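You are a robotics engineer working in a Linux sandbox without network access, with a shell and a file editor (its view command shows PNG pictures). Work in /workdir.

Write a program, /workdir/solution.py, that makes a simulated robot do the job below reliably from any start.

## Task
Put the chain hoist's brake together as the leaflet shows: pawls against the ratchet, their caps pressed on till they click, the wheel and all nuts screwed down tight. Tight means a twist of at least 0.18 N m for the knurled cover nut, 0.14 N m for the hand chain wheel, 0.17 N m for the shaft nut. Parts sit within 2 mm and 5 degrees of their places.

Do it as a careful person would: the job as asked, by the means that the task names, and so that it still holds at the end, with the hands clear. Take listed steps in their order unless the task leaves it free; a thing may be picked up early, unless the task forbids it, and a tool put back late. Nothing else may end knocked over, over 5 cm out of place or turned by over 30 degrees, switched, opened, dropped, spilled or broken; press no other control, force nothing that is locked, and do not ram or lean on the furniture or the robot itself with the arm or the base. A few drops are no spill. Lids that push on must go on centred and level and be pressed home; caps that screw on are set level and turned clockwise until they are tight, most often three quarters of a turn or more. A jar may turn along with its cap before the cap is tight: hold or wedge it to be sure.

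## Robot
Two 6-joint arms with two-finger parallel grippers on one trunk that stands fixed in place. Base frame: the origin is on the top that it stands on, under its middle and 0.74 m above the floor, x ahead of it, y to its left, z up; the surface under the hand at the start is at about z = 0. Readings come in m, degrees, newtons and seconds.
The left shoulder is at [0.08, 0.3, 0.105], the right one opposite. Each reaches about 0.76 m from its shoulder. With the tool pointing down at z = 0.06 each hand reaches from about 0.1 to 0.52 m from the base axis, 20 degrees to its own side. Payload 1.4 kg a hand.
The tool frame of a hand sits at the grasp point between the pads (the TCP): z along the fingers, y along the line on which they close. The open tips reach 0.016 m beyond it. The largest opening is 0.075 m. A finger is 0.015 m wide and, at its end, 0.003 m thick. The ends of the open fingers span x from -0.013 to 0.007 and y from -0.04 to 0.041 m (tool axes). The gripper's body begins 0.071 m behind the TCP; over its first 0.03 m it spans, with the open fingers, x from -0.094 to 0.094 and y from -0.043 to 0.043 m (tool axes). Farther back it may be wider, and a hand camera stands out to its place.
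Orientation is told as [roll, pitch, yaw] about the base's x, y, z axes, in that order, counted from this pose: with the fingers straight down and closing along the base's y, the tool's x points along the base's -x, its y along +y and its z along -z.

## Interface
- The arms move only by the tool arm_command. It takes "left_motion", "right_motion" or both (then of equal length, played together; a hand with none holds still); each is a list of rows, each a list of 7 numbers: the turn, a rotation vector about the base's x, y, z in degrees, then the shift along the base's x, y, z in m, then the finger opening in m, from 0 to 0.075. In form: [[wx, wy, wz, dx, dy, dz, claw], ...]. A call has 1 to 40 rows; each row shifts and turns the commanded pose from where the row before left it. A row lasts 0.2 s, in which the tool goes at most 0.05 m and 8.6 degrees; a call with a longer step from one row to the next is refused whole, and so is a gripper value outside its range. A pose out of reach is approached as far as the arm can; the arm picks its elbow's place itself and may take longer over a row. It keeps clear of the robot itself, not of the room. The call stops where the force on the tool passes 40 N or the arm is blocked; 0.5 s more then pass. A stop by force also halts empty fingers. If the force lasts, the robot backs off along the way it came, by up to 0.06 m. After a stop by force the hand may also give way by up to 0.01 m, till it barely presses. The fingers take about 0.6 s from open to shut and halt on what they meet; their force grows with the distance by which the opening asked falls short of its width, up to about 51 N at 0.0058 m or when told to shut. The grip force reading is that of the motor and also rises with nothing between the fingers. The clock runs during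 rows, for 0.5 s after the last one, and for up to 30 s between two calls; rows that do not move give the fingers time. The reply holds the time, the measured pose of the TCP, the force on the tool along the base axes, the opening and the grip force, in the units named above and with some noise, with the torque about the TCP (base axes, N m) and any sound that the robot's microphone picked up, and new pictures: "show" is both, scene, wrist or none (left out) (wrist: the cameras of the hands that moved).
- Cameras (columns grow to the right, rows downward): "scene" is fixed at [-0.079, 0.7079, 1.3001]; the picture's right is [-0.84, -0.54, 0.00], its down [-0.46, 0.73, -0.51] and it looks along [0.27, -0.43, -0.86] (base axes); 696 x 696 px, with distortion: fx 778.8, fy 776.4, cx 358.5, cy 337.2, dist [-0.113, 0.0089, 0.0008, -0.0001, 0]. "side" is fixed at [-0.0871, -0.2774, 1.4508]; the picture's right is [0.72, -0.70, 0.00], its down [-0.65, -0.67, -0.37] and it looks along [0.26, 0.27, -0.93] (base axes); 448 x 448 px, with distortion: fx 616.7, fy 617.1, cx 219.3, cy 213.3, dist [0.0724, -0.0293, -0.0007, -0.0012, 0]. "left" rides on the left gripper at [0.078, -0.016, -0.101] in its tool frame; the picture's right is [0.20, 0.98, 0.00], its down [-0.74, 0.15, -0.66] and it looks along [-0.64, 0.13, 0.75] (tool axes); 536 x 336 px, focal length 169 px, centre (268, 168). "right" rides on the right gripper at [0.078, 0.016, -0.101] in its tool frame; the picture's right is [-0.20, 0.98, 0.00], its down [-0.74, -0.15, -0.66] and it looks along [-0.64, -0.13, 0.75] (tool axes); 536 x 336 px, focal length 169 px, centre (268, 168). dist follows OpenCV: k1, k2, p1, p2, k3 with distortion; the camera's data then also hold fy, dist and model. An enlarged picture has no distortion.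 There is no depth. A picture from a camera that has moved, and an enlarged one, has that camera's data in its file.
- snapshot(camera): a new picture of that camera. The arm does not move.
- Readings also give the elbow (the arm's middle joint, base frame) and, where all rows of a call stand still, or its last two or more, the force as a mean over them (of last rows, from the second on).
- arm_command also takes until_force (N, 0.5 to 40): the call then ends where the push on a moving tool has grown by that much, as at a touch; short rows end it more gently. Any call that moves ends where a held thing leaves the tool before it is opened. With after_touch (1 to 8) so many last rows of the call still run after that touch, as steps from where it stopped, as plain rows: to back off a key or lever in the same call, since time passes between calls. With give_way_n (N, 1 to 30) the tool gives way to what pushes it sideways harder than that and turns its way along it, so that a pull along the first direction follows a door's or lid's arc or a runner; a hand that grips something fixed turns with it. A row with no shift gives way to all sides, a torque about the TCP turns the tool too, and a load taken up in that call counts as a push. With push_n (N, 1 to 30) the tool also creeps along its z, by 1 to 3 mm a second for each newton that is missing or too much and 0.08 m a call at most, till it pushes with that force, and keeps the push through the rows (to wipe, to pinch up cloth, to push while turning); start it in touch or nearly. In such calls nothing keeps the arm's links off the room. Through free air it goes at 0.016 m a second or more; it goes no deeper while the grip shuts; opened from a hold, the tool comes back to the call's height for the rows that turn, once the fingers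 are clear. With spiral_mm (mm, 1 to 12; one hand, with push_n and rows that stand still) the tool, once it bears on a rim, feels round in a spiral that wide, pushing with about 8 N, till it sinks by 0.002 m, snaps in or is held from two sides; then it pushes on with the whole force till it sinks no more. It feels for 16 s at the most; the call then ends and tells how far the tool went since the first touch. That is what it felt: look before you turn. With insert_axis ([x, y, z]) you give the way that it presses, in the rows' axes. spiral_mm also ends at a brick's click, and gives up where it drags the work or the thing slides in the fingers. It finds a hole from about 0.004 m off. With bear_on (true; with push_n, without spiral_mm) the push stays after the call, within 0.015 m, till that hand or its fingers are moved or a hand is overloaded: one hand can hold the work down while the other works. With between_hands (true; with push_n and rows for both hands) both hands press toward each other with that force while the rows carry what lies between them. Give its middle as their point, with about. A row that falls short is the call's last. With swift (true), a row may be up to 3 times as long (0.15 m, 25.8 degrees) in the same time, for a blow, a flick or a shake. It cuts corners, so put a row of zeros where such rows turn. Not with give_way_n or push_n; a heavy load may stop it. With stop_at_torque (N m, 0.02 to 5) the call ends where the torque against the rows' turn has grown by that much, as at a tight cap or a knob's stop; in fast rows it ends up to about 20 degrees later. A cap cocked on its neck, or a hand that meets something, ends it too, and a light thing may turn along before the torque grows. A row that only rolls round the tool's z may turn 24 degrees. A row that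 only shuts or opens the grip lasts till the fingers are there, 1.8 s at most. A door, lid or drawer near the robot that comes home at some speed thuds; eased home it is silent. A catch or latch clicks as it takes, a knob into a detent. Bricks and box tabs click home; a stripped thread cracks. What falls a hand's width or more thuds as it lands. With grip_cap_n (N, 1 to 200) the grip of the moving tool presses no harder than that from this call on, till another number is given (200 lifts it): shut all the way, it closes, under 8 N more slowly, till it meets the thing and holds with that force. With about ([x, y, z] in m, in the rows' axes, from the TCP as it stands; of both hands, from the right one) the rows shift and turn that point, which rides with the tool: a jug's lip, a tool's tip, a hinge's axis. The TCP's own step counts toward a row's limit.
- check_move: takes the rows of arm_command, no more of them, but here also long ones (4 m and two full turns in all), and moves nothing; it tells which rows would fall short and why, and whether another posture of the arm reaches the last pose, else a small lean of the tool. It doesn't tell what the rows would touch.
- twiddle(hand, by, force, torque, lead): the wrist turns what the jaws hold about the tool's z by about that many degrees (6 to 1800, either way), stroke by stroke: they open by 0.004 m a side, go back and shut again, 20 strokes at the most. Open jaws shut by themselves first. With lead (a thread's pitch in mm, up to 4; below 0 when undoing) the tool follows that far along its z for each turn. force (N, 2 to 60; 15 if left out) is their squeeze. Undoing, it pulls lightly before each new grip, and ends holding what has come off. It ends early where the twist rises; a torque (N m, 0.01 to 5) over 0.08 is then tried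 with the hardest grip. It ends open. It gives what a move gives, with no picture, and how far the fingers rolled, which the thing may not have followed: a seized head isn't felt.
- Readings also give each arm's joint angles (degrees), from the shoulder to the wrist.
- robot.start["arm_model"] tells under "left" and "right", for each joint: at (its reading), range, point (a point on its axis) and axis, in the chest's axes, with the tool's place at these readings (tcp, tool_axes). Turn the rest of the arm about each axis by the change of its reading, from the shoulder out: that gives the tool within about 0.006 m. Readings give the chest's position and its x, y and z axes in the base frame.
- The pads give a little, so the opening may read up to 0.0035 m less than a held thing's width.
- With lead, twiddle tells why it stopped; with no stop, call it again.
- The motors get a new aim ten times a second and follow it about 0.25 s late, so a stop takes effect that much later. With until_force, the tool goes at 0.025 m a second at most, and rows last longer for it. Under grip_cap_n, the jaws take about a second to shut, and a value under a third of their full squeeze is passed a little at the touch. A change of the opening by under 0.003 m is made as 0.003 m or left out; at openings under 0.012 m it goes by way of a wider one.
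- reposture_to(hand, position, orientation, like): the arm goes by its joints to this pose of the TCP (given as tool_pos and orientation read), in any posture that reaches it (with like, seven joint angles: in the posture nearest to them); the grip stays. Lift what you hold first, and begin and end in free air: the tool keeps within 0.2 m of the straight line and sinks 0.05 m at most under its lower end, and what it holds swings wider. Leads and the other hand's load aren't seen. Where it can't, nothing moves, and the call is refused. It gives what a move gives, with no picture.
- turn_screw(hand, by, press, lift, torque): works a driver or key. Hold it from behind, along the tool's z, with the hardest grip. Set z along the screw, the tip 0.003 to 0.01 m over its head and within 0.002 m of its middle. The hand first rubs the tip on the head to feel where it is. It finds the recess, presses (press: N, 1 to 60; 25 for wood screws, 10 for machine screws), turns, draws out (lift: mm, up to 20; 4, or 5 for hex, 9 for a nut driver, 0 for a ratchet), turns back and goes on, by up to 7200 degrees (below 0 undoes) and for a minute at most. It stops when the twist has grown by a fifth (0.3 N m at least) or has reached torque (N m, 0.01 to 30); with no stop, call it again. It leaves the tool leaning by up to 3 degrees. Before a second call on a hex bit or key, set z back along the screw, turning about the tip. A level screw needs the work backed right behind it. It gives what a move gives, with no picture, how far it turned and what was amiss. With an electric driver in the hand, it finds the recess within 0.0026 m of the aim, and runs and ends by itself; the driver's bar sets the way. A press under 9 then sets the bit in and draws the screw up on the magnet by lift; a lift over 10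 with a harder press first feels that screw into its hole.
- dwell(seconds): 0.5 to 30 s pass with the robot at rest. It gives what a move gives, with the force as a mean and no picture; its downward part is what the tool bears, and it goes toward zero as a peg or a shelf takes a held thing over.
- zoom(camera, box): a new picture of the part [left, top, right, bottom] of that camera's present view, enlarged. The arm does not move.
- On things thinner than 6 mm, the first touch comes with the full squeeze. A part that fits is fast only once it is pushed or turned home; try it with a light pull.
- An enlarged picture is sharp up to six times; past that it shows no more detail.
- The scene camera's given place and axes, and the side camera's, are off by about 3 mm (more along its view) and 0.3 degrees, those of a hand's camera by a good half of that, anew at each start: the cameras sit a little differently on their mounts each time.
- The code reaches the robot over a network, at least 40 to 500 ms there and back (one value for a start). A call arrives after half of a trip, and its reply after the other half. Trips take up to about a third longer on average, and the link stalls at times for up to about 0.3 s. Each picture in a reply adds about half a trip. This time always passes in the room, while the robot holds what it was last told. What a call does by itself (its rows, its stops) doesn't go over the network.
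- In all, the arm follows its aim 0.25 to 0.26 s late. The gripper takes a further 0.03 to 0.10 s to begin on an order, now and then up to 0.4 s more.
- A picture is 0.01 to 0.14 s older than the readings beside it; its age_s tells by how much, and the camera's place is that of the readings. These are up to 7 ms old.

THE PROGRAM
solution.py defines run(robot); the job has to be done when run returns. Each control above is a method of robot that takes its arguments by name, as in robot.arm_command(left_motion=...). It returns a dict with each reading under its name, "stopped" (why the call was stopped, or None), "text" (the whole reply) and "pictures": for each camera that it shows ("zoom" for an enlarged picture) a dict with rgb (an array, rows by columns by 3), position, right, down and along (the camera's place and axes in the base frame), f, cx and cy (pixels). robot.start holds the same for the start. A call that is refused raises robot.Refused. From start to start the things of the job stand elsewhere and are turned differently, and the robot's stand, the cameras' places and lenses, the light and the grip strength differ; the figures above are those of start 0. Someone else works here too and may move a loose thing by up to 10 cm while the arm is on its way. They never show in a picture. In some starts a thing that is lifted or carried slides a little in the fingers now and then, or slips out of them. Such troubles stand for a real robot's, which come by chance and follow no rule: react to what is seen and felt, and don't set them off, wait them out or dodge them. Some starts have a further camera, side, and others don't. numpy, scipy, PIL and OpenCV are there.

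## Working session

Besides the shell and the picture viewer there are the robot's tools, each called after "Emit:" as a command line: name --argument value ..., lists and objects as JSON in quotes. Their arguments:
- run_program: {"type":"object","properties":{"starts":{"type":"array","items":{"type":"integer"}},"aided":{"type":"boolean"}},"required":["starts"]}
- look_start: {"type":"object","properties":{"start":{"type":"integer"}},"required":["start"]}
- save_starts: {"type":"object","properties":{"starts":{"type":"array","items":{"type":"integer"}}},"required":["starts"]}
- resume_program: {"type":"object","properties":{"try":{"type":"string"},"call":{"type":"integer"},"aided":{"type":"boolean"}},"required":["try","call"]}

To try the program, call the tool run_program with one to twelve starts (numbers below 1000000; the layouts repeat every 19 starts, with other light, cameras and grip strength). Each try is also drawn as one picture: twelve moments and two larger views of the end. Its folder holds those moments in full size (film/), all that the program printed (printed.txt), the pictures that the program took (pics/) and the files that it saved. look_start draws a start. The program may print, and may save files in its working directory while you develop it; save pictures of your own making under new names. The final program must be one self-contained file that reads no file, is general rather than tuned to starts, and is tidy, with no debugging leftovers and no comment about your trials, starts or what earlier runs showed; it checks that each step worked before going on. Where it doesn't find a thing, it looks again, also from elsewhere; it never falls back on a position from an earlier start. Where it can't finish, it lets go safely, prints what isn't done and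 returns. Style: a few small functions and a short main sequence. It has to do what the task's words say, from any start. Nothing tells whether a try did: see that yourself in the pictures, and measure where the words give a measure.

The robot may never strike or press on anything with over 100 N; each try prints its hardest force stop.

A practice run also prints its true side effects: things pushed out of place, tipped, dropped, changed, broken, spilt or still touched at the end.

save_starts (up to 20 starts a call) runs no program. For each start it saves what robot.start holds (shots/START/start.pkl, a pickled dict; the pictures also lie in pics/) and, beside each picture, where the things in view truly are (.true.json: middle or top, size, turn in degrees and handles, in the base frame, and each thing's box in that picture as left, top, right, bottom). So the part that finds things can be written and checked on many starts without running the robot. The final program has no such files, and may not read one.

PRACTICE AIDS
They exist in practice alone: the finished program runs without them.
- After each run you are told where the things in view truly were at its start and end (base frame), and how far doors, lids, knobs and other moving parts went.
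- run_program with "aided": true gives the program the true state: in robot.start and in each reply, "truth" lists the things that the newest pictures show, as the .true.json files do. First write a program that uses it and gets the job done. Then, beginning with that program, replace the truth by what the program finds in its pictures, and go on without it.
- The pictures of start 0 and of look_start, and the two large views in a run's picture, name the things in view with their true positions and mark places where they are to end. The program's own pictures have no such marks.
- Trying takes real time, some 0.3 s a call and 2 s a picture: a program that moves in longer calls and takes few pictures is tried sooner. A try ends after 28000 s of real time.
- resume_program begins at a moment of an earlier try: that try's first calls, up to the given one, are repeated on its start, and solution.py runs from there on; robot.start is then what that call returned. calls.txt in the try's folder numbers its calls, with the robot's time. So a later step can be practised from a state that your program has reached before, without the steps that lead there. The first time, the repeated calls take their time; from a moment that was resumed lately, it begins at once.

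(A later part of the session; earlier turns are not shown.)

```bash
cd /workdir; ls -R runs/002_start0; head -30 runs/002_start0/printed.txt; cat runs/002_start0/calls.txt
```

```text
runs/002_start0:
calls.txt
film
film.png
pics
printed.txt
solution.py

runs/002_start0/film:
00_0s.png
01_0s.png
02_0s.png
03_1s.png
04_1s.png
05_1s.png
06_1s.png
07_1s.png
08_1s.png
09_2s.png
10_2s.png
11_2s.png

runs/002_start0/pics:
000_left.json
000_left.png
000_right.json
000_right.png
000_scene.json
000_scene.png
000_side.json
000_side.png
001_left.json
001_left.png
001_right.json
001_right.png
001_scene.json
001_scene.png
002_zoom.json
002_zoom.png
003_zoom.json
003_zoom.png
004_zoom.json
004_zoom.png
005_zoom.json
005_zoom.png
006_zoom.json
006_zoom.png
007_zoom.json
007_zoom.png
008_zoom.json
008_zoom.png
009_zoom.json
009_zoom.png
010_zoom.json
010_zoom.png
011_zoom.json
011_zoom.png
time_s: 0.8
left_tool_pos: [0.3984, 0.2967, 0.1556]
left_orientation: [-0.4, -0.6, 0.2]
left_contact_force: [-6.0, -0.5, -3.2]
left_torque: [-0.01, -0.06, 0.04]
left_width: 0.075
left_finger_force: 0.2
left_joint angles: [0.3, 25.4, 0.0, 66.3, 87.7, 89.6, 0.5]
left_elbow: [0.193, 0.299, 0.3429]
left hand out of reach, approached as far as the arm can: row 1 (row 1: joint 4 at its end (1 is at the shoulder); short by 0.011 m and 0.0 degrees)
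right_tool_pos: [0.4, -0.297, 0.1544]
right_orientation: [0.4, -0.6, -0.2]
right_contact_force: [-3.5, 0.5, -2.7]
right_torque: [-0.03, 0.0, 0.02]
right_width: 0.075
right_finger_force: 0.0
right_joint angles: [0.2, 25.7, 0.0, 66.0, 87.7, 89.6, 0.5]
right_elbow: [0.195, -0.2992, 0.3431]
right hand out of reach, approached as far as the arm can: row 1 (row 1: joint 4 at its end (1 is at the shoulder); short by 0.005 m and 0.0 degrees)
left joints allow a turn about the tool's z of: [120.0, -120.0]
right joints allow a turn about the tool's z of: [120.0, -120.0]
chest position: [-0.0001, -0.0001, 0.1051]
chest axes: [[1.0, 0.0, 0.0], [0.0, 1.0, 0.0], [0.0, 0.0, 1.0]]
dict_keys(['stopped', 'text', 'time_s', 'left_tool_pos', 'left_orientation', 'left_contact_force', 'left_torque', 'left_width', 'left_finger_force', 'left_joint angles', 'left_elbow', 'left hand out of reach, approached as far as the arm can', 'right_tool_pos', 'right_orientation', 'right_contact_force', 'right_torque', 'right_width', 'right_finger_force', 'right_joint angles', 'right_elbow', 'right hand out of reach, approached as far as the arm can', "left joints allow a turn about the tool's z of", "right joints allow a turn about the tool's z of", 'chest position', 'chest axes', 'truth', 'pictures']) dict_keys(['scene', 'right', 'left'])
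2.38 times; it has an f, cx and cy of its own
{'position': array([-0.079 ,  0.7079,  1.3001]), 'right': array([-0.8444, -0.5357,  0.    ]), 'down': array([-0.4618,  0.728 , -0.5067]), 'along': array([ 0.2714, -0.4278, -0.8621]), 'f': 1857.4, 'cx': 883.3, 'cy': 465.6, 'age_s': 0.128, 'rgb': (696, 696, 3)}
4.72 times; it has an f, cx and cy of its own
{'position': array([-0.079 ,  0.7079,  1.3001]), 'right': array([-0.8444, -0.5357,  0.    ]), 'down': array([-0.4618,  0.728 , -0.5067]), 'along': array([ 0.2714, -0.4278, -0.8621]), 'f': 3677.4, 'cx': 1737.0, 'cy': 335.1, 'age_s': 0.105, 'rgb': (696, 696, 3)}
4.78 times; it has an f, cx and cy of its own
{'position': array([-0.079 ,  0.7079,  1.3001]), 'right': array([-0.8444, -0.5357,  0.    ]), 'down': array([-0.4618,  0.728 , -0.5067]), 'along': array([ 0.2714, -0.4278, -0.8621]), 'f': 3721.5, 'cx': 1456.6, 'cy': 677.3, 'age_s': 0.115, 'rgb': (696, 696, 3)}
1 0.8 s arm_command
2 1.0 s zoom
3 1.1 s zoom
4 1.2 s zoom
5 1.3 s zoom
6 1.4 s zoom
7 1.5 s zoom
8 1.6 s zoom
9 1.7 s zoom
10 1.8 s zoom
11 1.9 s zoom
```

View /workdir/runs/002_start0/film.png

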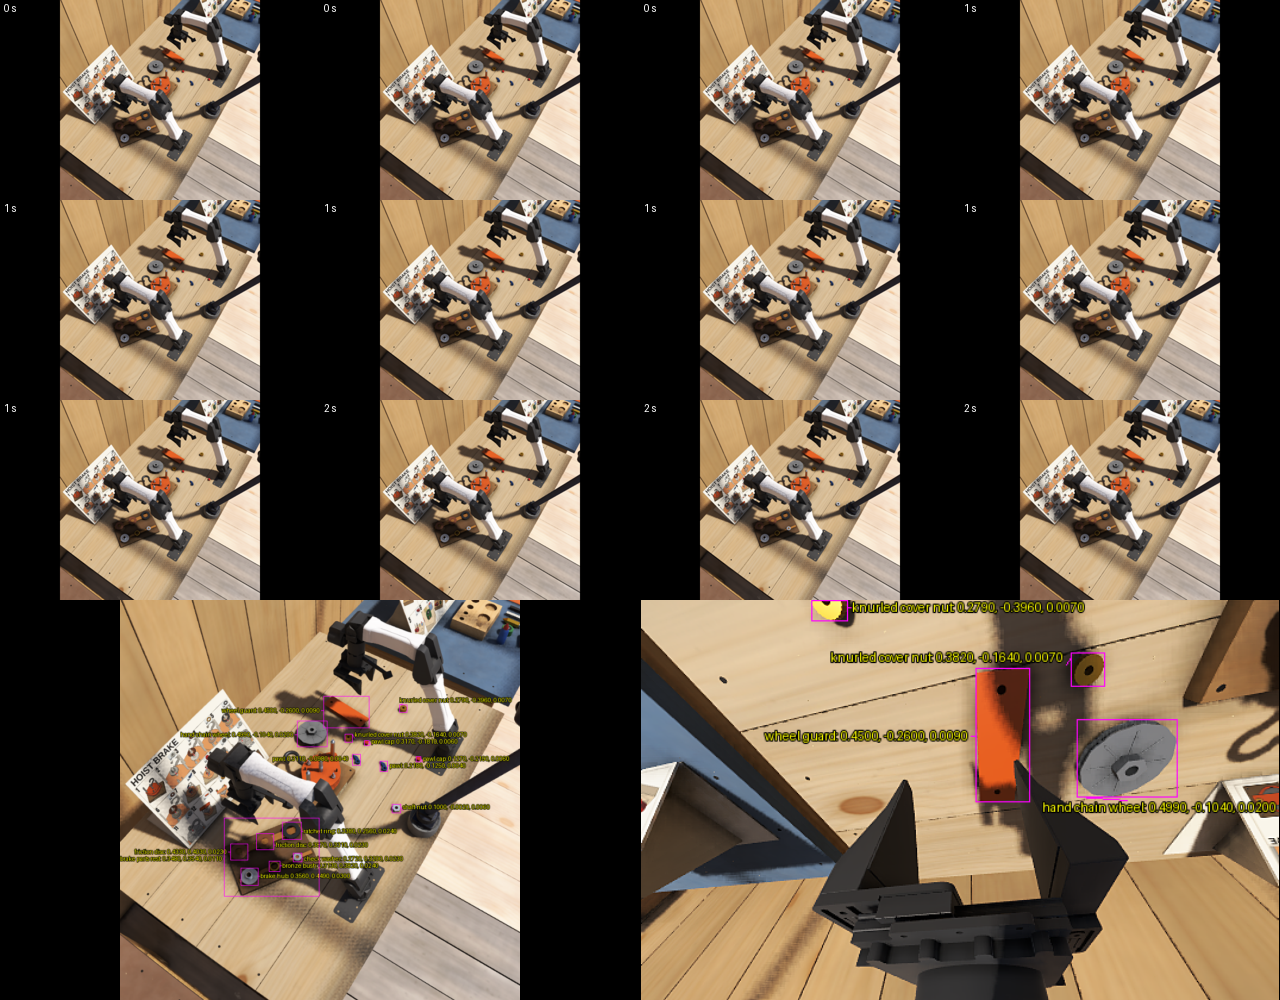

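```bash
cd /workdir; cat > solution.py <<'E'
import numpy as np, pickle
def proj(p,P):
    d=np.array(P)-p['position']; x=d@p['right']/(d@p['along']); y=d@p['down']/(d@p['along'])
    k=1+p['dist'][0]*(x*x+y*y)
    return p['cx']+p['f']*x*k,p['cy']+p['f']*y*k
def run(robot):
    r=robot.arm_command(left_motion=[[0,0,7,-0.025,0.025,0,0.075]]*10, right_motion=[[0,0,-7,-0.025,-0.025,0,0.075]]*10,show='both')
    print(r['text'])
    print(r['truth'])
    p=r['pictures']['scene']
    for P,h in [([0.68,0.25,0.13],130),([0.72,0.35,0.2],58),([0.72,0.15,0.2],58),([0.62,0.35,0.07],58),([0.62,0.15,0.07],58),([0.37,0.08,0.08],58),([0.32,0.35,0.02],90)]:
        u,v=proj(p,P)
        u=np.clip(u,h,696-h);v=np.clip(v,h,696-h)
        z=robot.zoom(camera='scene',box=[int(u-h),int(v-h),int(u+h),int(v+h)])
E
```

```text
(no output)
```

Emit:
run_program --starts '[17]' --aided true

```text
start 17: the program ran to its end; ended at 4 s after 8 calls; force stops 0; side effects: none; picture: runs/003_start17/film.png
truly, at the start (base frame, m): brake hub middle [0.25, 0.417, 0.03], turned -68.0 degrees; friction disc middle [0.332, 0.454, 0.023], turned -68.0 degrees; friction disc middle [0.364, 0.374, 0.023], turned -68.0 degrees; bronze bush middle [0.28, 0.343, 0.024], turned -68.0 degrees; ratchet ring middle [0.398, 0.292, 0.024], turned -68.0 degrees; check washer middle [0.308, 0.273, 0.023], turned -68.0 degrees; pawl middle [0.217, -0.004, 0.004], turned -73.0 degrees; pawl middle [0.277, -0.11, 0.004], turned -67.0 degrees; wheel guard middle [0.5, -0.321, 0.009], turned -87.0 degrees; pawl cap middle [0.113, -0.195, 0.006], turned 115.0 degrees; knurled cover nut middle [0.182, -0.125, 0.007], turned -106.0 degrees; pawl cap middle [0.236, -0.337, 0.006],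 turned 86.0 degrees; knurled cover nut middle [0.424, -0.337, 0.007], turned 165.0 degrees; hand chain wheel middle [0.411, -0.132, 0.02], turned -82.0 degrees; shaft nut middle [0.156, 0.046, 0.006], turned -143.0 degrees; brake parts rest middle [0.323, 0.355, 0.011], turned -68.0 degrees
truly, at the end (base frame, m): brake hub middle [0.25, 0.417, 0.03], turned -68.0 degrees; friction disc middle [0.332, 0.454, 0.023], turned -68.0 degrees; friction disc middle [0.364, 0.374, 0.023], turned -68.0 degrees; bronze bush middle [0.28, 0.343, 0.024], turned -68.0 degrees; ratchet ring middle [0.398, 0.292, 0.024], turned -68.0 degrees; check washer middle [0.308, 0.273, 0.023], turned -68.0 degrees; pawl middle [0.217, -0.004, 0.004], turned -73.0 degrees; pawl middle [0.277, -0.11, 0.004], turned -67.0 degrees; wheel guard middle [0.5, -0.321, 0.009], turned -87.0 degrees; pawl cap middle [0.113, -0.195, 0.006], turned 115.0 degrees; knurled cover nut middle [0.182, -0.125, 0.007], turned -106.0 degrees; pawl cap middle [0.236, -0.337, 0.006], turned 86.0 degrees; knurled cover nut middle [0.424, -0.337, 0.007], turned 165.0 degrees; hand chain wheel middle [0.411, -0.132, 0.02], turned -82.0 degrees; shaft nut middle [0.156, 0.046, 0.006], turned -143.0 degrees; brake parts rest middle [0.323, 0.355, 0.011], turned -68.0 degrees
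 about the tool's z of: [120.0, -120.0]
right joints allow a turn about the tool's z of: [120.0, -120.0]
chest position: [0.0001, -0.0001, 0.1049]
chest axes: [[1.0, 0.0, 0.0], [0.0, 1.0, 0.0], [0.0, 0.0, 1.0]]
[{'name': 'brake hub', 'centre': [0.25, 0.417, 0.03], 'size': [0.052, 0.052, 0.018], 'yaw': -68.0, 'tilt': 0, 'foot_top_z': [0.021, 0.039]}, {'name': 'friction disc', 'centre': [0.332, 0.454, 0.023], 'size': [0.052, 0.052, 0.003], 'yaw': -68.0, 'tilt': 0, 'foot_top_z': [0.021, 0.024]}, {'name': 'friction disc', 'centre': [0.364, 0.374, 0.023], 'size': [0.052, 0.052, 0.003], 'yaw': -68.0, 'tilt': 0, 'foot_top_z': [0.021, 0.024]}, {'name': 'bronze bush', 'centre': [0.28, 0.343, 0.024], 'size': [0.031, 0.031, 0.006], 'yaw': -68.0, 'tilt': 0, 'foot_top_z': [0.021, 0.027]}, {'name': 'ratchet ring', 'centre': [0.398, 0.292, 0.024], 'size': [0.058, 0.058, 0.006], 'yaw': -68.0, 'tilt': 0, 'foot_top_z': [0.021, 0.027]}, {'name': 'check washer', 'centre': [0.308, 0.273, 0.023], 'size': [0.026, 0.026, 0.004], 'yaw': -68.0, 'tilt': 0, 'foot_top_z': [0.021, 0.025]}, {'name': 'pawl', 'centre': [0.217, -0.004, 0.004], 'size': [0.032, 0.034, 0.008], 'yaw': -73.0, 'tilt': 0, 'foot_top_z': [0.0, 0.008]}, {'name': 'pawl', 'centre': [0.277, -0.11, 0.004], 'size': [0.032, 0.034, 0.008], 'yaw': -67.0, 'tilt': 0, 'foot_top_z': [0.0, 0.008]}, {'name': 'wheel guard', 'centre': [0.5, -0.321, 0.009], 'size': [0.176, 0.054, 0.017], 'yaw': -87.0, 'tilt': 0, 'foot_top_z': [0.0, 0.017]}, {'name': 'pawl cap', 'centre': [0.113, -0.195, 0.006], 'size': [0.015, 0.015, 0.012], 'yaw': 115.0, 'tilt': 0, 'foot_top_z': [0.0, 0.012]}, {'name': 'knurled cover nut', 'centre': [0.182, -0.125, 0.007], 'size': [0.027, 0.027, 0.013], 'yaw': -106.0, 'tilt': 0, 'foot_top_z': [0.0, 0.013]}, {'name': 'pawl cap', 'centre':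 [0.236, -0.337, 0.006], 'size': [0.015, 0.015, 0.012], 'yaw': 86.0, 'tilt': 0, 'foot_top_z': [0.0, 0.012]}, {'name': 'knurled cover nut', 'centre': [0.424, -0.337, 0.007], 'size': [0.027, 0.027, 0.013], 'yaw': 165.0, 'tilt': 0, 'foot_top_z': [0.0, 0.013]}, {'name': 'hand chain wheel', 'centre': [0.411, -0.132, 0.02], 'size': [0.106, 0.106, 0.039], 'yaw': -82.0, 'tilt': 0, 'foot_top_z': [0.0, 0.039]}, {'name': 'shaft nut', 'centre': [0.156, 0.046, 0.006], 'size': [0.024, 0.028, 0.011], 'yaw': -143.0, 'tilt': 0, 'foot_top_z': [0.0, 0.011]}, {'name': 'brake parts rest', 'centre': [0.323, 0.355, 0.011], 'size': [0.25, 0.17, 0.021], 'yaw': -68.0, 'tilt': 0, 'foot_top_z': [0.0, 0.021]}]
```

View /workdir/runs/003_start17/pics/002_zoom.png

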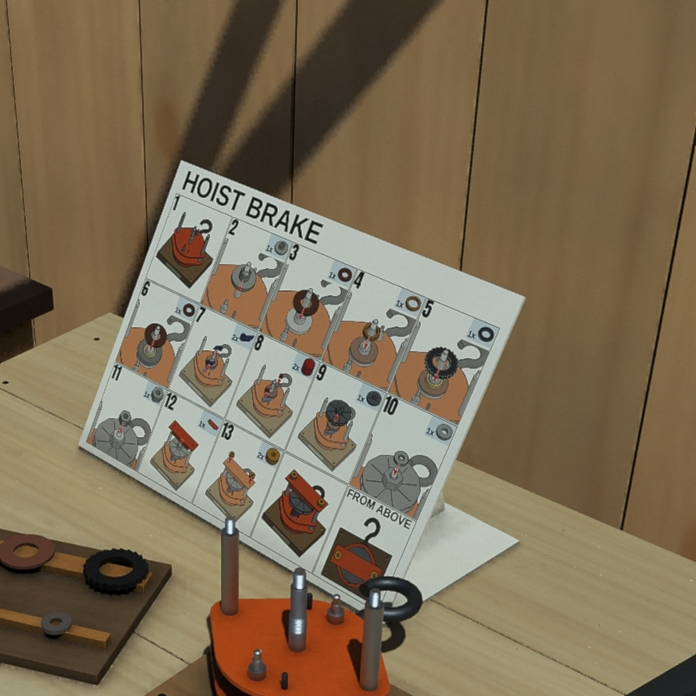

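View /workdir/runs/003_start17/pics/007_zoom.png

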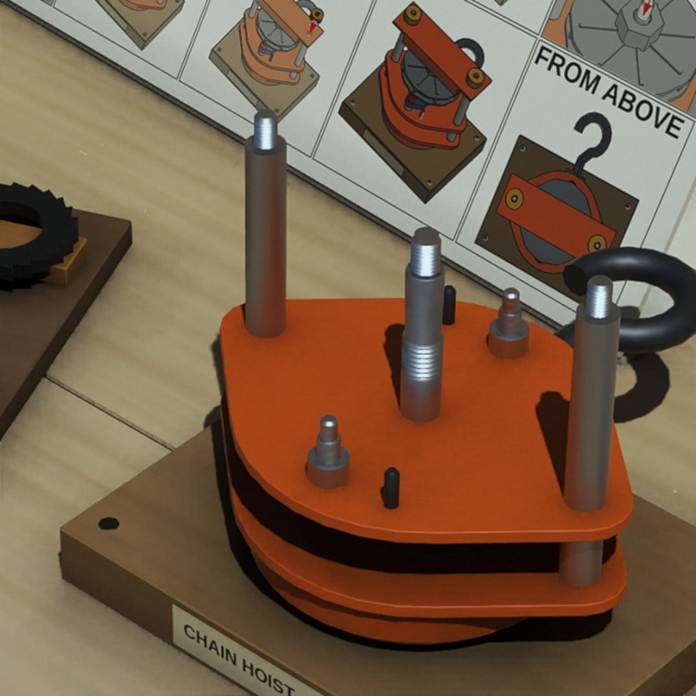

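```bash
cd /workdir; cat > solution.py <<'E'
import numpy as np, pickle
def run(robot):
    r=robot.arm_command(left_motion=[[0,0,7,-0.025,0.025,0,0.075]]*10, right_motion=[[0,0,-7,-0.025,-0.025,0,0.075]]*10,show='both')
    p=r['pictures']['scene']
    print(r['text'])
    z=robot.zoom(camera='scene',box=[0,0,696,696])
    for y in range(3):
      for x in range(3):
        pass
    for cam in ['side']:
        robot.snapshot(camera=cam)
E
python3 - <<'E'
import json
for i in range(2,9): print(open(f'/workdir/runs/003_start17/pics/00{i}_zoom.json').read())
import cv2,numpy as np
ims=[cv2.imread(f'/workdir/runs/003_start17/pics/00{i}_zoom.png') for i in (3,4,5,6)]
cv2.imwrite('/tmp/a.png',np.vstack([np.hstack(ims[:2]),np.hstack(ims[2:])]))
E
```

```text
{"position": [-0.3706, -0.5412, 0.8196], "right": [0.67, -0.7424, 0.0], "down": [-0.4589, -0.4142, -0.7861], "along": [0.5835, 0.5267, -0.6181], "f": 1541.3, "cx": 222.7, "cy": 641.4, "age_s": 0.075}
{"position": [-0.3706, -0.5412, 0.8196], "right": [0.67, -0.7424, 0.0], "down": [-0.4589, -0.4142, -0.7861], "along": [0.5835, 0.5267, -0.6181], "f": 3452.1, "cx": 191.1, "cy": 1246.3, "age_s": 0.062}
{"position": [-0.3706, -0.5412, 0.8196], "right": [0.67, -0.7424, 0.0], "down": [-0.4589, -0.4142, -0.7861], "along": [0.5835, 0.5267, -0.6181], "f": 3449.5, "cx": -197.2, "cy": 1105.2, "age_s": 0.069}
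{"position": [-0.3706, -0.5412, 0.8196], "right": [0.67, -0.7424, 0.0], "down": [-0.4589, -0.4142, -0.7861], "along": [0.5835, 0.5267, -0.6181], "f": 3516.8, "cx": 344.9, "cy": 899.1, "age_s": 0.09}
{"position": [-0.3706, -0.5412, 0.8196], "right": [0.67, -0.7424, 0.0], "down": [-0.4589, -0.4142, -0.7861], "along": [0.5835, 0.5267, -0.6181], "f": 3519.6, "cx": -31.6, "cy": 732.9, "age_s": 0.087}
{"position": [-0.3706, -0.5412, 0.8196], "right": [0.67, -0.7424, 0.0], "down": [-0.4589, -0.4142, -0.7861], "along": [0.5835, 0.5267, -0.6181], "f": 3547.3, "cx": 249.0, "cy": 397.2, "age_s": 0.094}
{"position": [-0.3706, -0.5412, 0.8196], "right": [0.67, -0.7424, 0.0], "down": [-0.4589, -0.4142, -0.7861], "along": [0.5835, 0.5267, -0.6181], "f": 2261.6, "cx": 681.8, "cy": 446.1, "age_s": 0.081}
```

View /tmp/a.png

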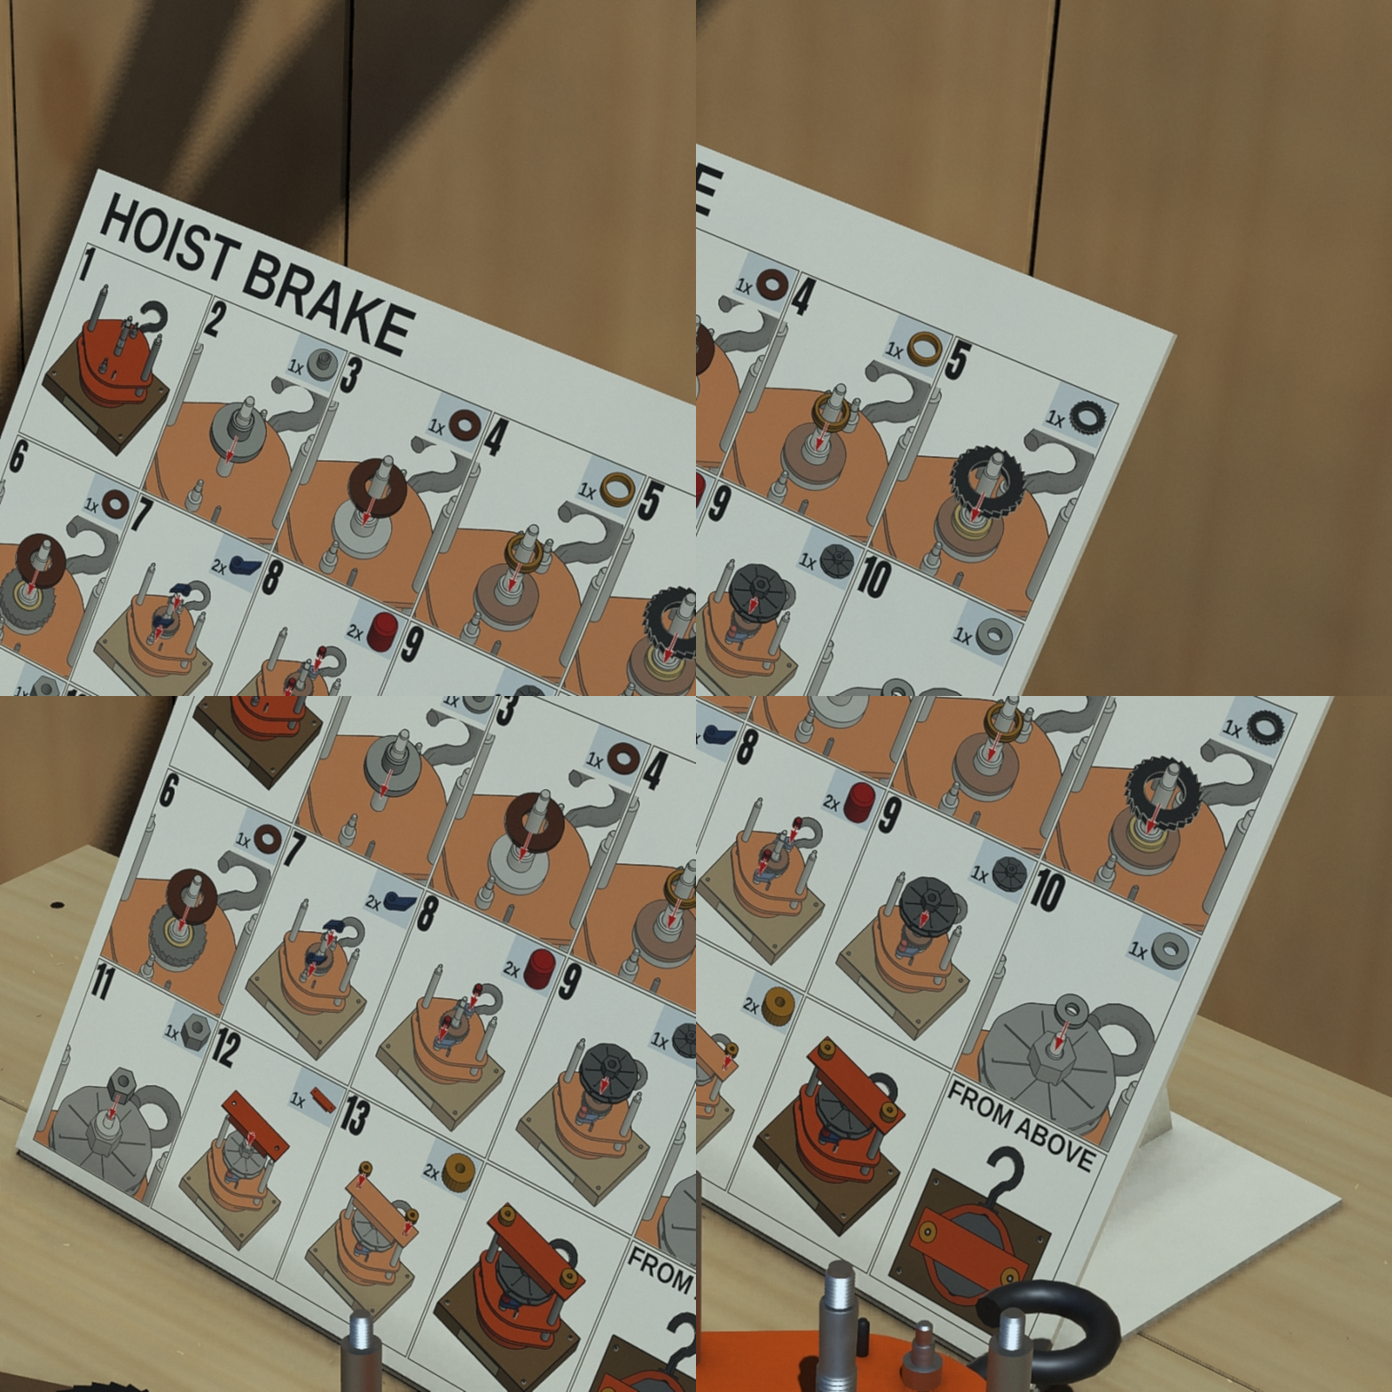

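```bash
mkdir -p /workdir/dev; cd /workdir
cat > solution.py <<'E'
import numpy as np, pickle, cv2
from scipy.spatial.transform import Rotation as Rot
def proj(p,P):
    d=np.array(P)-p['position']; x=d@p['right']/(d@p['along']); y=d@p['down']/(d@p['along'])
    k=1+p['dist'][0]*(x*x+y*y) if 'dist' in p else 1
    return p['cx']+p['f']*x*k,p['cy']+p['f']*y*k
def swing(st,side,n=12):
    s=1 if side=='left' else -1
    p=np.array(st[side+'_tool_pos']); c=np.array([0.06,0.3*s,0])
    a0=np.degrees(np.arctan2(p[1]-c[1],p[0]-c[0])); da=(85*s-a0)/n
    rows=[]
    for i in range(n):
        q=c+Rot.from_euler('z',da,degrees=True).apply(p-c); q[2]+=(0.14-st[side+'_tool_pos'][2])/n
        rows.append([0,0,da,*(q-p),0.075]); p=q
    return rows
def zoomat(robot,cam,p,P,rad):
    u,v=proj(p,P); H,W=p['rgb'].shape[:2]
    h=max(W/12,rad*p['f']/np.linalg.norm(np.array(P)-p['position']))
    u=np.clip(u,h,W-h);v=np.clip(v,h,H-h)
    return robot.zoom(camera=cam,box=[int(u-h),int(v-h),int(u+h),int(v+h)])['pictures']['zoom']
def run(robot):
    st=robot.start
    r=robot.arm_command(left_motion=swing(st,'left'), right_motion=swing(st,'right'),show='both')
    print(r['text'])
    out={'start':{k:v for k,v in st.items() if k!='pictures'},'truth':r['truth']}
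    out['scene']=r['pictures']['scene']
    out['side']=robot.snapshot(camera='side')['pictures']['side']
    T={t['name']:t for t in r['truth']}
    p=out['scene']
    g=np.mgrid[0.1:0.6:0.004,-0.35:0.4:0.004].reshape(2,-1).T
    G=np.c_[g,np.full(len(g),0.06)]
    u,v=proj(p,G); u=np.clip(u.astype(int),0,695); v=np.clip(v.astype(int),0,695)
    c=p['rgb'][v,u].astype(float)
    m=((c[:,0]>1.7*c[:,1])&(c[:,0]>2.5*c[:,2])&(c[:,0]>60)).reshape(125,-1).astype(np.float32)
    sc=cv2.GaussianBlur(m,(0,0),9); i=np.argmax(sc); H=G[i]+[0,0,0.02]
    print('hoist',H)
    out['hoist']=H
    for cam in ('scene','side'):
        out[cam+'_hoist']=zoomat(robot,cam,out[cam],H,0.12)
        out[cam+'_rest']=zoomat(robot,cam,out[cam],T['brake parts rest']['centre'],0.15)
    pickle.dump(out,open('data.pkl','wb'))
E
```

```text
(no output)
```

Emit:
run_program --starts '[0,1]' --aided true

```text
start 0: the program crashed; ended at 3 s after 3 calls; force stops 0; side effects: none; picture: runs/004_start0/film.png
truly, at the start (base frame, m): brake hub middle [0.356, 0.449, 0.03], turned -123.0 degrees; friction disc middle [0.433, 0.403, 0.023], turned -123.0 degrees; friction disc middle [0.387, 0.331, 0.023], turned -123.0 degrees; bronze bush middle [0.313, 0.382, 0.024], turned -123.0 degrees; ratchet ring middle [0.338, 0.256, 0.024], turned -123.0 degrees; check washer middle [0.272, 0.32, 0.023], turned -123.0 degrees; pawl middle [0.218, -0.125, 0.004], turned -79.0 degrees; pawl middle [0.311, -0.098, 0.004], turned -75.0 degrees; wheel guard middle [0.45, -0.26, 0.009], turned 173.0 degrees; pawl cap middle [0.317, -0.181, 0.006], turned -78.0 degrees; knurled cover nut middle [0.382, -0.164, 0.007], turned -86.0 degrees; pawl cap middle [0.127, -0.219, 0.006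], turned 119.0 degrees; knurled cover nut middle [0.279, -0.396, 0.007], turned 31.0 degrees; hand chain wheel middle [0.499, -0.104, 0.02], turned -2.0 degrees; shaft nut middle [0.1, -0.002, 0.006], turned -113.0 degrees; brake parts rest middle [0.348, 0.354, 0.011], turned -123.0 degrees
truly, at the end (base frame, m): brake hub middle [0.356, 0.449, 0.03], turned -123.0 degrees; friction disc middle [0.433, 0.403, 0.023], turned -123.0 degrees; friction disc middle [0.387, 0.331, 0.023], turned -123.0 degrees; bronze bush middle [0.313, 0.382, 0.024], turned -123.0 degrees; ratchet ring middle [0.338, 0.256, 0.024], turned -123.0 degrees; check washer middle [0.272, 0.32, 0.023], turned -123.0 degrees; pawl middle [0.218, -0.125, 0.004], turned -79.0 degrees; pawl middle [0.311, -0.098, 0.004], turned -75.0 degrees; wheel guard middle [0.45, -0.26, 0.009], turned 173.0 degrees; pawl cap middle [0.317, -0.181, 0.006], turned -78.0 degrees; knurled cover nut middle [0.382, -0.164, 0.007], turned -86.0 degrees; pawl cap middle [0.127, -0.219, 0.006], turned 119.0 degrees; knurled cover nut middle [0.279, -0.396, 0.007], turned 31.0 degrees; hand chain wheel middle [0.499, -0.104, 0.02], turned -2.0 degrees; shaft nut middle [0.1, -0.002, 0.006], turned -113.0 degrees; chalk flask middle [0.1, -0.98, 0.051], turned -90.0 degrees
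time_s: 3.0
left_tool_pos: [0.0879, 0.636, 0.1376]
left_orientation: [-0.2, -0.3, 85.6]
left_contact_force: [-1.0, -5.4, -2.7]
left_torque: [0.02, -0.05, 0.04]
left_width: 0.075
left_finger_force: 0.2
left_joint angles: [-85.4, 24.6, 0.0, 71.7, 83.5, 89.8, 0.2]
left_elbow: [0.07, 0.429, 0.3449]
right_tool_pos: [0.0904, -0.6388, 0.1426]
right_orientation: [0.3, -0.3, -85.7]
right_contact_force: [0.1, 2.9, -1.6]
right_torque: [-0.05, 0.04, 0.01]
right_width: 0.075
right_finger_force: 0.0
right_joint angles: [-85.1, 25.5, 0.0, 69.1, 85.1, 89.7, 0.6]
right_elbow: [0.071, -0.4332, 0.3431]
left joints allow a turn about the tool's z of: [120.0, -120.0]
right joints allow a turn about the tool's z of: [120.0, -120.0]
chest position: [-0.0001, -0.0001, 0.1051]
chest axes: [[1.0, 0.0, 0.0], [0.0, 1.0, 0.0], [0.0, 0.0, 1.0]]
hoist [0.36  0.034 0.08 ]
Traceback (most recent call last):
  File "solution.py", line 40, in run
    out[cam+'_rest']=zoomat(robot,cam,out[cam],T['brake parts rest']['centre'],0.15)
                                               ~^^^^^^^^^^^^^^^^^^^^
KeyError: 'brake parts rest'

start 1: the program crashed; ended at 3 s after 3 calls; force stops 0; side effects: none; picture: runs/004_start1/film.png
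truly, at the start (base frame, m): brake hub middle [0.187, 0.467, 0.03], turned -81.0 degrees; friction disc middle [0.276, 0.485, 0.023], turned -81.0 degrees; friction disc middle [0.29, 0.4, 0.023], turned -81.0 degrees; bronze bush middle [0.201, 0.389, 0.024], turned -81.0 degrees; ratchet ring middle [0.305, 0.313, 0.024], turned -81.0 degrees; check washer middle [0.213, 0.315, 0.023], turned -81.0 degrees; pawl middle [0.215, 0.072, 0.004], turned -118.0 degrees; pawl middle [0.21, -0.046, 0.004], turned -68.0 degrees; wheel guard middle [0.57, -0.104, 0.009], turned -80.0 degrees; pawl cap middle [0.165, -0.077, 0.006], turned 2.0 degrees; knurled cover nut middle [0.276, -0.206, 0.007], turned 167.0 degrees; pawl cap middle [0.195, -0.188, 0.006], turned 109.0 degrees; knurled cover nut middle [0.366, -0.233, 0.007], turned -144.0 degrees; hand chain wheel middle [0.347, -0.082, 0.02], turned -99.0 degrees; shaft nut middle [0.23, 0.197, 0.006], turned -146.0 degrees; brake parts rest middle [0.246, 0.391, 0.011], turned -81.0 degrees
truly, at the end (base frame, m): brake hub middle [0.187, 0.467, 0.03], turned -81.0 degrees; friction disc middle [0.276, 0.485, 0.023], turned -81.0 degrees; friction disc middle [0.29, 0.4, 0.023], turned -81.0 degrees; bronze bush middle [0.201, 0.389, 0.024], turned -81.0 degrees; ratchet ring middle [0.305, 0.313, 0.024], turned -81.0 degrees; check washer middle [0.213, 0.315, 0.023], turned -81.0 degrees; pawl middle [0.215, 0.072, 0.004], turned -118.0 degrees; pawl middle [0.21, -0.046, 0.004], turned -68.0 degrees; wheel guard middle [0.57, -0.104, 0.009], turned -80.0 degrees; pawl cap middle [0.165, -0.077, 0.006], turned 2.0 degrees; knurled cover nut middle [0.276, -0.206, 0.007], turned 167.0 degrees; pawl cap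 middle [0.195, -0.188, 0.006], turned 109.0 degrees; knurled cover nut middle [0.366, -0.233, 0.007], turned -144.0 degrees; hand chain wheel middle [0.347, -0.082, 0.02], turned -99.0 degrees; shaft nut middle [0.23, 0.197, 0.006], turned -146.0 degrees; chalk flask middle [0.1, -0.88, 0.051], turned -90.0 degrees
time_s: 3.0
left_tool_pos: [0.0887, 0.6356, 0.1408]
left_orientation: [-0.1, -0.2, 85.9]
left_contact_force: [-0.2, -2.5, -2.4]
left_torque: [0.04, -0.02, -0.01]
left_width: 0.075
left_finger_force: 0.1
left_joint angles: [-85.2, 24.7, 0.0, 70.7, 84.4, 89.9, 0.6]
left_elbow: [0.0711, 0.4301, 0.3451]
right_tool_pos: [0.0892, -0.6348, 0.1371]
right_orientation: [0.2, -0.4, -85.2]
right_contact_force: [0.9, -6.0, 2.6]
right_torque: [-0.02, -0.01, 0.01]
right_width: 0.075
right_finger_force: 0.0
right_joint angles: [-85.1, 24.2, 0.0, 72.3, 83.1, 89.8, 0.1]
right_elbow: [0.0712, -0.428, 0.346]
left joints allow a turn about the tool's z of: [120.0, -120.0]
right joints allow a turn about the tool's z of: [120.0, -120.0]
chest position: [0.0001, 0.0001, 0.1051]
chest axes: [[1.0, 0.0, 0.0], [0.0, 1.0, 0.0], [0.0, 0.0, 1.0]]
hoist [0.352 0.146 0.08 ]
Traceback (most recent call last):
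  File "solution.py", line 40, in run
    out[cam+'_rest']=zoomat(robot,cam,out[cam],T['brake parts rest']['centre'],0.15)
                                               ~^^^^^^^^^^^^^^^^^^^^
KeyError: 'brake parts rest'
```

```bash
cd /workdir; ls runs/004_start0; cat > dev/kin0.py <<'E'
import pickle,numpy as np
from scipy.spatial.transform import Rotation as Rot
np.set_printoptions(precision=4,suppress=True,linewidth=150)
for s in (0,4,9):
  d=pickle.load(open(f'/workdir/shots/{s}/start.pkl','rb'))
  for side in ('left','right'):
    m=d['arm_model'][side]
    at=np.array(m['at']);P=np.array(m['point']);A=np.array(m['axis'],float)
    # go to canonical config
    q=np.array([0,0,0,90,90,90,0.])
    R=np.eye(3);t=np.zeros(3)
    out=[]
    for i in range(7):
        if i==2: continue
        out.append((R@P[i]+t,R@A[i]))
        Ri=Rot.from_rotvec(A[i]/np.linalg.norm(A[i])*np.radians(q[i]-at[i])).as_matrix()
        t=R@(P[i]-Ri@P[i])+t; R=R@Ri
    print(s,side)
    if s==0:
        for o in out: print(o)
    print('tcp',R@m['tcp']+t, (R@np.array(m['tool_axes']).T).T.ravel())
    Rt=Rot.from_euler('xyz',d[side+'_orientation'],degrees=True).as_matrix()@np.diag([-1,1,-1])
    p=d['pictures'][side]
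    print('cam',Rt.T@(p['position']-d[side+'_tool_pos']),Rt.T@p['right'],Rt.T@p['down'],Rt.T@p['along'])
E
python3 dev/kin0.py
```

```text
calls.txt
film
film.png
pics
printed.txt
solution.py
0 left
(array([ 0.06  ,  0.3   , -0.0409]), array([ 0.,  0., -1.]))
(array([0.08, 0.3 , 0.  ]), array([-0.,  1.,  0.]))
(array([0.08  , 0.2999, 0.264 ]), array([-0.,  1.,  0.]))
(array([0.325 , 0.2999, 0.3241]), array([-0.,  1., -0.]))
(array([0.3644, 0.3   , 0.25  ]), array([1.    , 0.    , 0.0001]))
(array([0.325 , 0.2999, 0.2148]), array([-0.0001, -0.    ,  1.    ]))
tcp [0.281  0.3    0.0837] [-1.      0.0001 -0.0001  0.0001  1.      0.0001  0.0001  0.     -1.    ]
cam [ 0.0791 -0.0161 -0.1018] [0.2008 0.9796 0.0002] [-0.7384  0.1513 -0.6571] [-0.6437  0.1318  0.7539]
0 right
(array([ 0.06  , -0.3   , -0.0409]), array([0., 0., 1.]))
(array([ 0.08, -0.3 ,  0.  ]), array([0.0001, 1.    , 0.    ]))
(array([ 0.08  , -0.2999,  0.2641]), array([ 0.0001,  1.    , -0.    ]))
(array([ 0.325 , -0.3   ,  0.3241]), array([0.0001, 1.    , 0.    ]))
(array([ 0.3645, -0.3001,  0.2501]), array([-1.    ,  0.0001, -0.    ]))
(array([ 0.3249, -0.3   ,  0.2148]), array([ 0.0001, -0.0001, -1.    ]))
tcp [ 0.281  -0.3     0.0837] [-1.      0.0001  0.      0.0001  1.     -0.0001  0.0001 -0.0001 -1.    ]
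cam [ 0.0786  0.0171 -0.1022] [-0.2037  0.979  -0.0014] [-0.738  -0.1545 -0.657 ] [-0.6434 -0.1329  0.7539]
4 left
tcp [0.281  0.3    0.0837] [-1.      0.     -0.     -0.      1.      0.0001  0.      0.0001 -1.    ]
cam [ 0.0793 -0.016  -0.1016] [0.2027 0.9792 0.0002] [-0.7391  0.1531 -0.656 ] [-0.6424  0.1328  0.7547]
4 right
tcp [ 0.281  -0.3     0.0838] [-1.     -0.     -0.      0.      1.      0.      0.0001 -0.     -1.    ]
cam [ 0.0788  0.0174 -0.102 ] [-0.2033  0.9791  0.0003] [-0.7394 -0.1533 -0.6556] [-0.6418 -0.1335  0.7551]
9 left
tcp [0.281  0.3    0.0837] [-1.     -0.0001  0.     -0.0001  1.     -0.     -0.      0.     -1.    ]
cam [ 0.0798 -0.0165 -0.1014] [ 0.2039  0.979  -0.0004] [-0.7395  0.1538 -0.6554] [-0.6415  0.1339  0.7553]
9 right
tcp [ 0.2811 -0.3     0.0837] [-1.      0.     -0.0003  0.0001  1.     -0.      0.0002 -0.0001 -1.    ]
cam [ 0.0788  0.0172 -0.1018] [-0.2017  0.9795  0.0007] [-0.7394 -0.1517 -0.6559] [-0.6423 -0.1329  0.7548]
```

```bash
cd /workdir; cat > dev/kin.py <<'E'
import numpy as np
from scipy.spatial.transform import Rotation as Rot
DOWN=np.diag([-1.,1,-1])
SIGN={'left':1,'right':-1}
def rot(axis,deg):
    return Rot.from_euler(axis,deg,degrees=True).as_matrix()
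def pose(R,p):
    T=np.eye(4);T[:3,:3]=R;T[:3,3]=p;return T
def tool_pose(p,yaw,tilt=0):
    return pose(rot('z',yaw)@rot('y',-tilt)@DOWN,p)
def read_pose(r,side):
    return pose(rot('xyz',r[side+'_orientation'])@DOWN,r[side+'_tool_pos'])
LO=np.array([-148,-88,2,-88,2,-118.]);HI=np.array([173,118,175,88,178,118.])
def fk(side,q):
    s=SIGN[side]
    P=np.array([[0.06,0.3*s,0.064],[0.08,0.3*s,0.105],[0.08,0.3*s,0.369],[0.325,0.3*s,0.429],[0.325,0.3*s,0.355],[0.325,0.3*s,0.32]])
    A=np.array([[0,0,-s],[0,1,0],[0,1,0],[0,1,0],[s,0,0],[0,0,s]],float)
    T=np.eye(4)
    for p,a,d in zip(P,A,np.array(q)-[0,0,90,90,90,0]):
        R=Rot.from_rotvec(a*np.radians(d)).as_matrix()
        T=T@pose(R,p-R@p)
    return T@pose(DOWN,[0.281,0.3*s,0.1887])
def ik(side,T):
    s=SIGN[side];R=T[:3,:3]
    w=T[:3,3]+R@[-0.044,0,-0.1663]-[0.06,0.3*s,0.105]
    a=np.degrees(np.arctan2(w[1],w[0]))
    M=rot('z',-a)@R@DOWN
    pitch,lean,roll=Rot.from_matrix(M).as_euler('YXZ',degrees=True)
    r=np.hypot(w[0],w[1])-0.02+0.074*np.sin(np.radians(pitch)); h=w[2]+0.074*np.cos(np.radians(pitch))
    L1,L2=0.264,np.hypot(0.245,0.06);d=np.hypot(r,h)
    c=(d*d-L1*L1-L2*L2)/(2*L1*L2)
    if abs(c)>1: return None
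    b=np.arccos(c)
    q2=np.degrees(np.arctan2(r,h)-np.arctan2(L2*np.sin(b),L1+L2*np.cos(b)))
    q3=np.degrees(b+np.arctan2(0.06,0.245))
    return np.array([-s*a,q2,q3,180+pitch-q2-q3,90+s*lean,s*roll])
def ok(side,T,m=0):
    q=ik(side,T)
    return q is not None and (q>=LO+m).all() and (q<=HI-m).all()
def joints(r,side):
    return np.delete(r[side+'_joint angles'],2)
if __name__=='__main__':
    import pickle
    np.set_printoptions(precision=4,suppress=True,linewidth=150)
    for s in (0,4,9):
        d=pickle.load(open(f'/workdir/shots/{s}/start.pkl','rb'))
        for side in SIGN:
            T=read_pose(d,side);print(ik(side,T)-joints(d,side),fk(side,joints(d,side))[:3,3]-T[:3,3])
    T=tool_pose([0.3,0.1,0.1],30,20)
    for side in SIGN: print(np.abs(fk(side,ik(side,T))-T).max())
    for tilt in (0,10,20,30,45):
      for yaw in (0,90,115):
        print(tilt,yaw,end=': ')
        for r in np.arange(0.1,0.68,0.04):
            zs=[z for z in np.arange(0,0.4,0.002) if ok('left',tool_pose([0.06+r,0.3,z],yaw,tilt))]
            print(f'{r:.2f}:{max(zs)*1000 if zs else -1:.0f}',end=' ')
        print()
E
python3 dev/kin.py
```

```text
[ 0.0401  0.046   0.0095 -0.0583  0.0019  0.0401] [-0.0002  0.0003  0.0003]
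[ 0.0106 -0.029   0.01    0.0163  0.0027  0.0106] [ 0.0001 -0.0001 -0.0001]
[-0.0297  0.0584 -0.1066  0.0452  0.003   0.0703] [-0.0002 -0.0001 -0.0001]
[-0.0458  0.0409 -0.0772  0.1203 -0.0398 -0.0463] [ 0.0002 -0.0001 -0.0002]
[ 0.056  -0.019  -0.0972 -0.0318 -0.0167 -0.0438] [-0.0006 -0.0003 -0.0004]
[-0.0446  0.0494 -0.0258 -0.0264  0.0029  0.0554] [-0.0002  0.0002  0.0002]
2.220446049250313e-16
3.3306690738754696e-16
0 0: 0.10:148 0.14:166 0.18:176 0.22:180 0.26:176 0.30:168 0.34:152 0.38:128 0.42:90 0.46:32 0.50:-1 0.54:-1 0.58:-1 0.62:-1 0.66:-1 
0 90: 0.10:126 0.14:150 0.18:166 0.22:176 0.26:180 0.30:176 0.34:168 0.38:152 0.42:128 0.46:92 0.50:36 0.54:-1 0.58:-1 0.62:-1 0.66:-1 
0 115: 0.10:112 0.14:140 0.18:160 0.22:172 0.26:178 0.30:178 0.34:172 0.38:160 0.42:142 0.46:112 0.50:66 0.54:-1 0.58:-1 0.62:-1 0.66:-1 
10 0: 0.10:168 0.14:192 0.18:208 0.22:216 0.26:218 0.30:212 0.34:202 0.38:184 0.42:158 0.46:116 0.50:46 0.54:-1 0.58:-1 0.62:-1 0.66:-1 
10 90: 0.10:122 0.14:146 0.18:162 0.22:172 0.26:176 0.30:174 0.34:166 0.38:150 0.42:126 0.46:92 0.50:36 0.54:-1 0.58:-1 0.62:-1 0.66:-1 
10 115: 0.10:98 0.14:124 0.18:142 0.22:154 0.26:158 0.30:156 0.34:148 0.38:134 0.42:110 0.46:76 0.50:24 0.54:-1 0.58:-1 0.62:-1 0.66:-1 
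20 0: 0.10:194 0.14:222 0.18:242 0.22:254 0.26:260 0.30:258 0.34:252 0.38:238 0.42:216 0.46:184 0.50:134 0.54:56 0.58:-1 0.62:-1 0.66:-1 
20 90: 0.10:104 0.14:132 0.18:152 0.22:164 0.26:168 0.30:168 0.34:160 0.38:144 0.42:122 0.46:86 0.50:30 0.54:-1 0.58:-1 0.62:-1 0.66:-1 
20 115: 0.10:-1 0.14:-1 0.18:-1 0.22:-1 0.26:-1 0.30:-1 0.34:-1 0.38:-1 0.42:-1 0.46:-1 0.50:-1 0.54:-1 0.58:-1 0.62:-1 0.66:-1 
30 0: 0.10:224 0.14:260 0.18:282 0.22:296 0.26:304 0.30:306 0.34:302 0.38:290 0.42:272 0.46:244 0.50:202 0.54:148 0.58:68 0.62:-1 0.66:-1 
30 90: 0.10:80 0.14:112 0.18:134 0.22:148 0.26:156 0.30:156 0.34:148 0.38:134 0.42:112 0.46:78 0.50:20 0.54:-1 0.58:-1 0.62:-1 0.66:-1 
30 115: 0.10:-1 0.14:-1 0.18:-1 0.22:-1 0.26:-1 0.30:-1 0.34:-1 0.38:-1 0.42:-1 0.46:-1 0.50:-1 0.54:-1 0.58:-1 0.62:-1 0.66:-1 
45 0: 0.10:290 0.14:326 0.18:350 0.22:366 0.26:376 0.30:378 0.34:374 0.38:364 0.42:348 0.46:322 0.50:290 0.54:252 0.58:202 0.62:134 0.66:26 
45 90: 0.10:-1 0.14:-1 0.18:-1 0.22:-1 0.26:122 0.30:124 0.34:120 0.38:108 0.42:86 0.46:50 0.50:-1 0.54:-1 0.58:-1 0.62:-1 0.66:-1 
45 115: 0.10:-1 0.14:-1 0.18:-1 0.22:-1 0.26:-1 0.30:-1 0.34:-1 0.38:-1 0.42:-1 0.46:-1 0.50:-1 0.54:-1 0.58:-1 0.62:-1 0.66:-1 
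```

```bash
cd /workdir; cat > dev/util.py <<'E'
import numpy as np, pickle, cv2
from kin import *
np.set_printoptions(precision=4,suppress=True,linewidth=170)
def proj(p,P):
    d=np.array(P)-p['position']; x=d@p['right']/(d@p['along']); y=d@p['down']/(d@p['along'])
    if 'dist' in p:
        r2=x*x+y*y;k=1+p['dist'][0]*r2+p['dist'][1]*r2*r2
    else: k=1
    return p['cx']+p['f']*x*k,p['cy']+p.get('fy',p['f'])*y*k
class Log:
    def __init__(s,robot):
        s.robot=robot;s.last=robot.start;s.log=[('start',{},robot.start)];s.start=robot.start;s.Refused=robot.Refused
    def __getattr__(s,name):
        def f(**k):
            r=getattr(s.robot,name)(**k)
            s.log.append((name,k,r))
            if 'left_tool_pos' in r: s.last=r
            return r
        return f
    def save(s): pickle.dump(s.log,open('log.pkl','wb'))
def rows_to(side,T0,T1,w,step=0.03,deg=7,joint=True):
    if joint:
        q0,q1=ik(side,T0),ik(side,T1)
        n=1
        while True:
            Ts=[fk(side,q0+(q1-q0)*t) for t in np.linspace(0,1,n+1)]
            rows=[[*Rot.from_matrix(b[:3,:3]@a[:3,:3].T).as_rotvec(degrees=True),*(b[:3,3]-a[:3,3]),w] for a,b in zip(Ts,Ts[1:])]
            if max(max(np.linalg.norm(r[:3])/deg,np.linalg.norm(r[3:6])/step) for r in rows)<=1: return rows
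            n+=1
    rv=Rot.from_matrix(T1[:3,:3]@T0[:3,:3].T).as_rotvec(degrees=True);d=T1[:3,3]-T0[:3,3]
    n=int(max(1,np.ceil(max(np.linalg.norm(rv)/deg,np.linalg.norm(d)/step))))
    return [[*(rv/n),*(d/n),w]]*n
def go(R,side,T,w=0.075,**k):
    rows=rows_to(side,read_pose(R.last,side),T,w)
    for i in range(0,len(rows),40):
        r=R.arm_command(**{side+'_motion':rows[i:i+40]},**k)
    return r
def zoomat(R,cam,p,P,rad):
    u,v=proj(p,P); H,W=p['rgb'].shape[:2]
    h=max(H/12,rad*p['f']/np.linalg.norm(np.array(P)-p['position'])); h=min(h,H/2); w=h*W/H
    u=np.clip(u,w,W-w);v=np.clip(v,h,H-h)
    return R.zoom(camera=cam,box=[int(u-w),int(v-h),int(u+w),int(v+h)])['pictures']['zoom']
def brief(r,side):
    return f"t={r['time_s']} p={np.array(r[side+'_tool_pos'])*1000} o={r[side+'_orientation']} F={r[side+'_contact_force']} w={r[side+'_width']} g={r[side+'_finger_force']} {r['stopped']}"
E
cat > solution.py <<'E'
import sys; sys.path.insert(0,'/workdir/dev')
from util import *
def run(robot):
    R=Log(robot)
    s='left'
    print(brief(R.last,s))
    def step(d,n=1,**k):
        r=R.arm_command(left_motion=[[0,0,0,*(np.array(d)/1000),0.075]]*n,**k); print(d,n,brief(r,s))
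    step([0,0,0]);step([0,0,0],5)
    for d in ([1,0,0],[0,1,0],[0,0,1],[-1,0,0],[0,-1,0],[0,0,-1]):
        for i in range(5): step(d)
    step([0,0,-5],4);step([0,0,0],5);step([0,0,5],4);step([0,0,0],5)
    step([-10,0,0],4);step([0,0,0],5);step([10,0,0],4);step([0,0,0],5)
    R.save()
E
```

```text
(no output)
```

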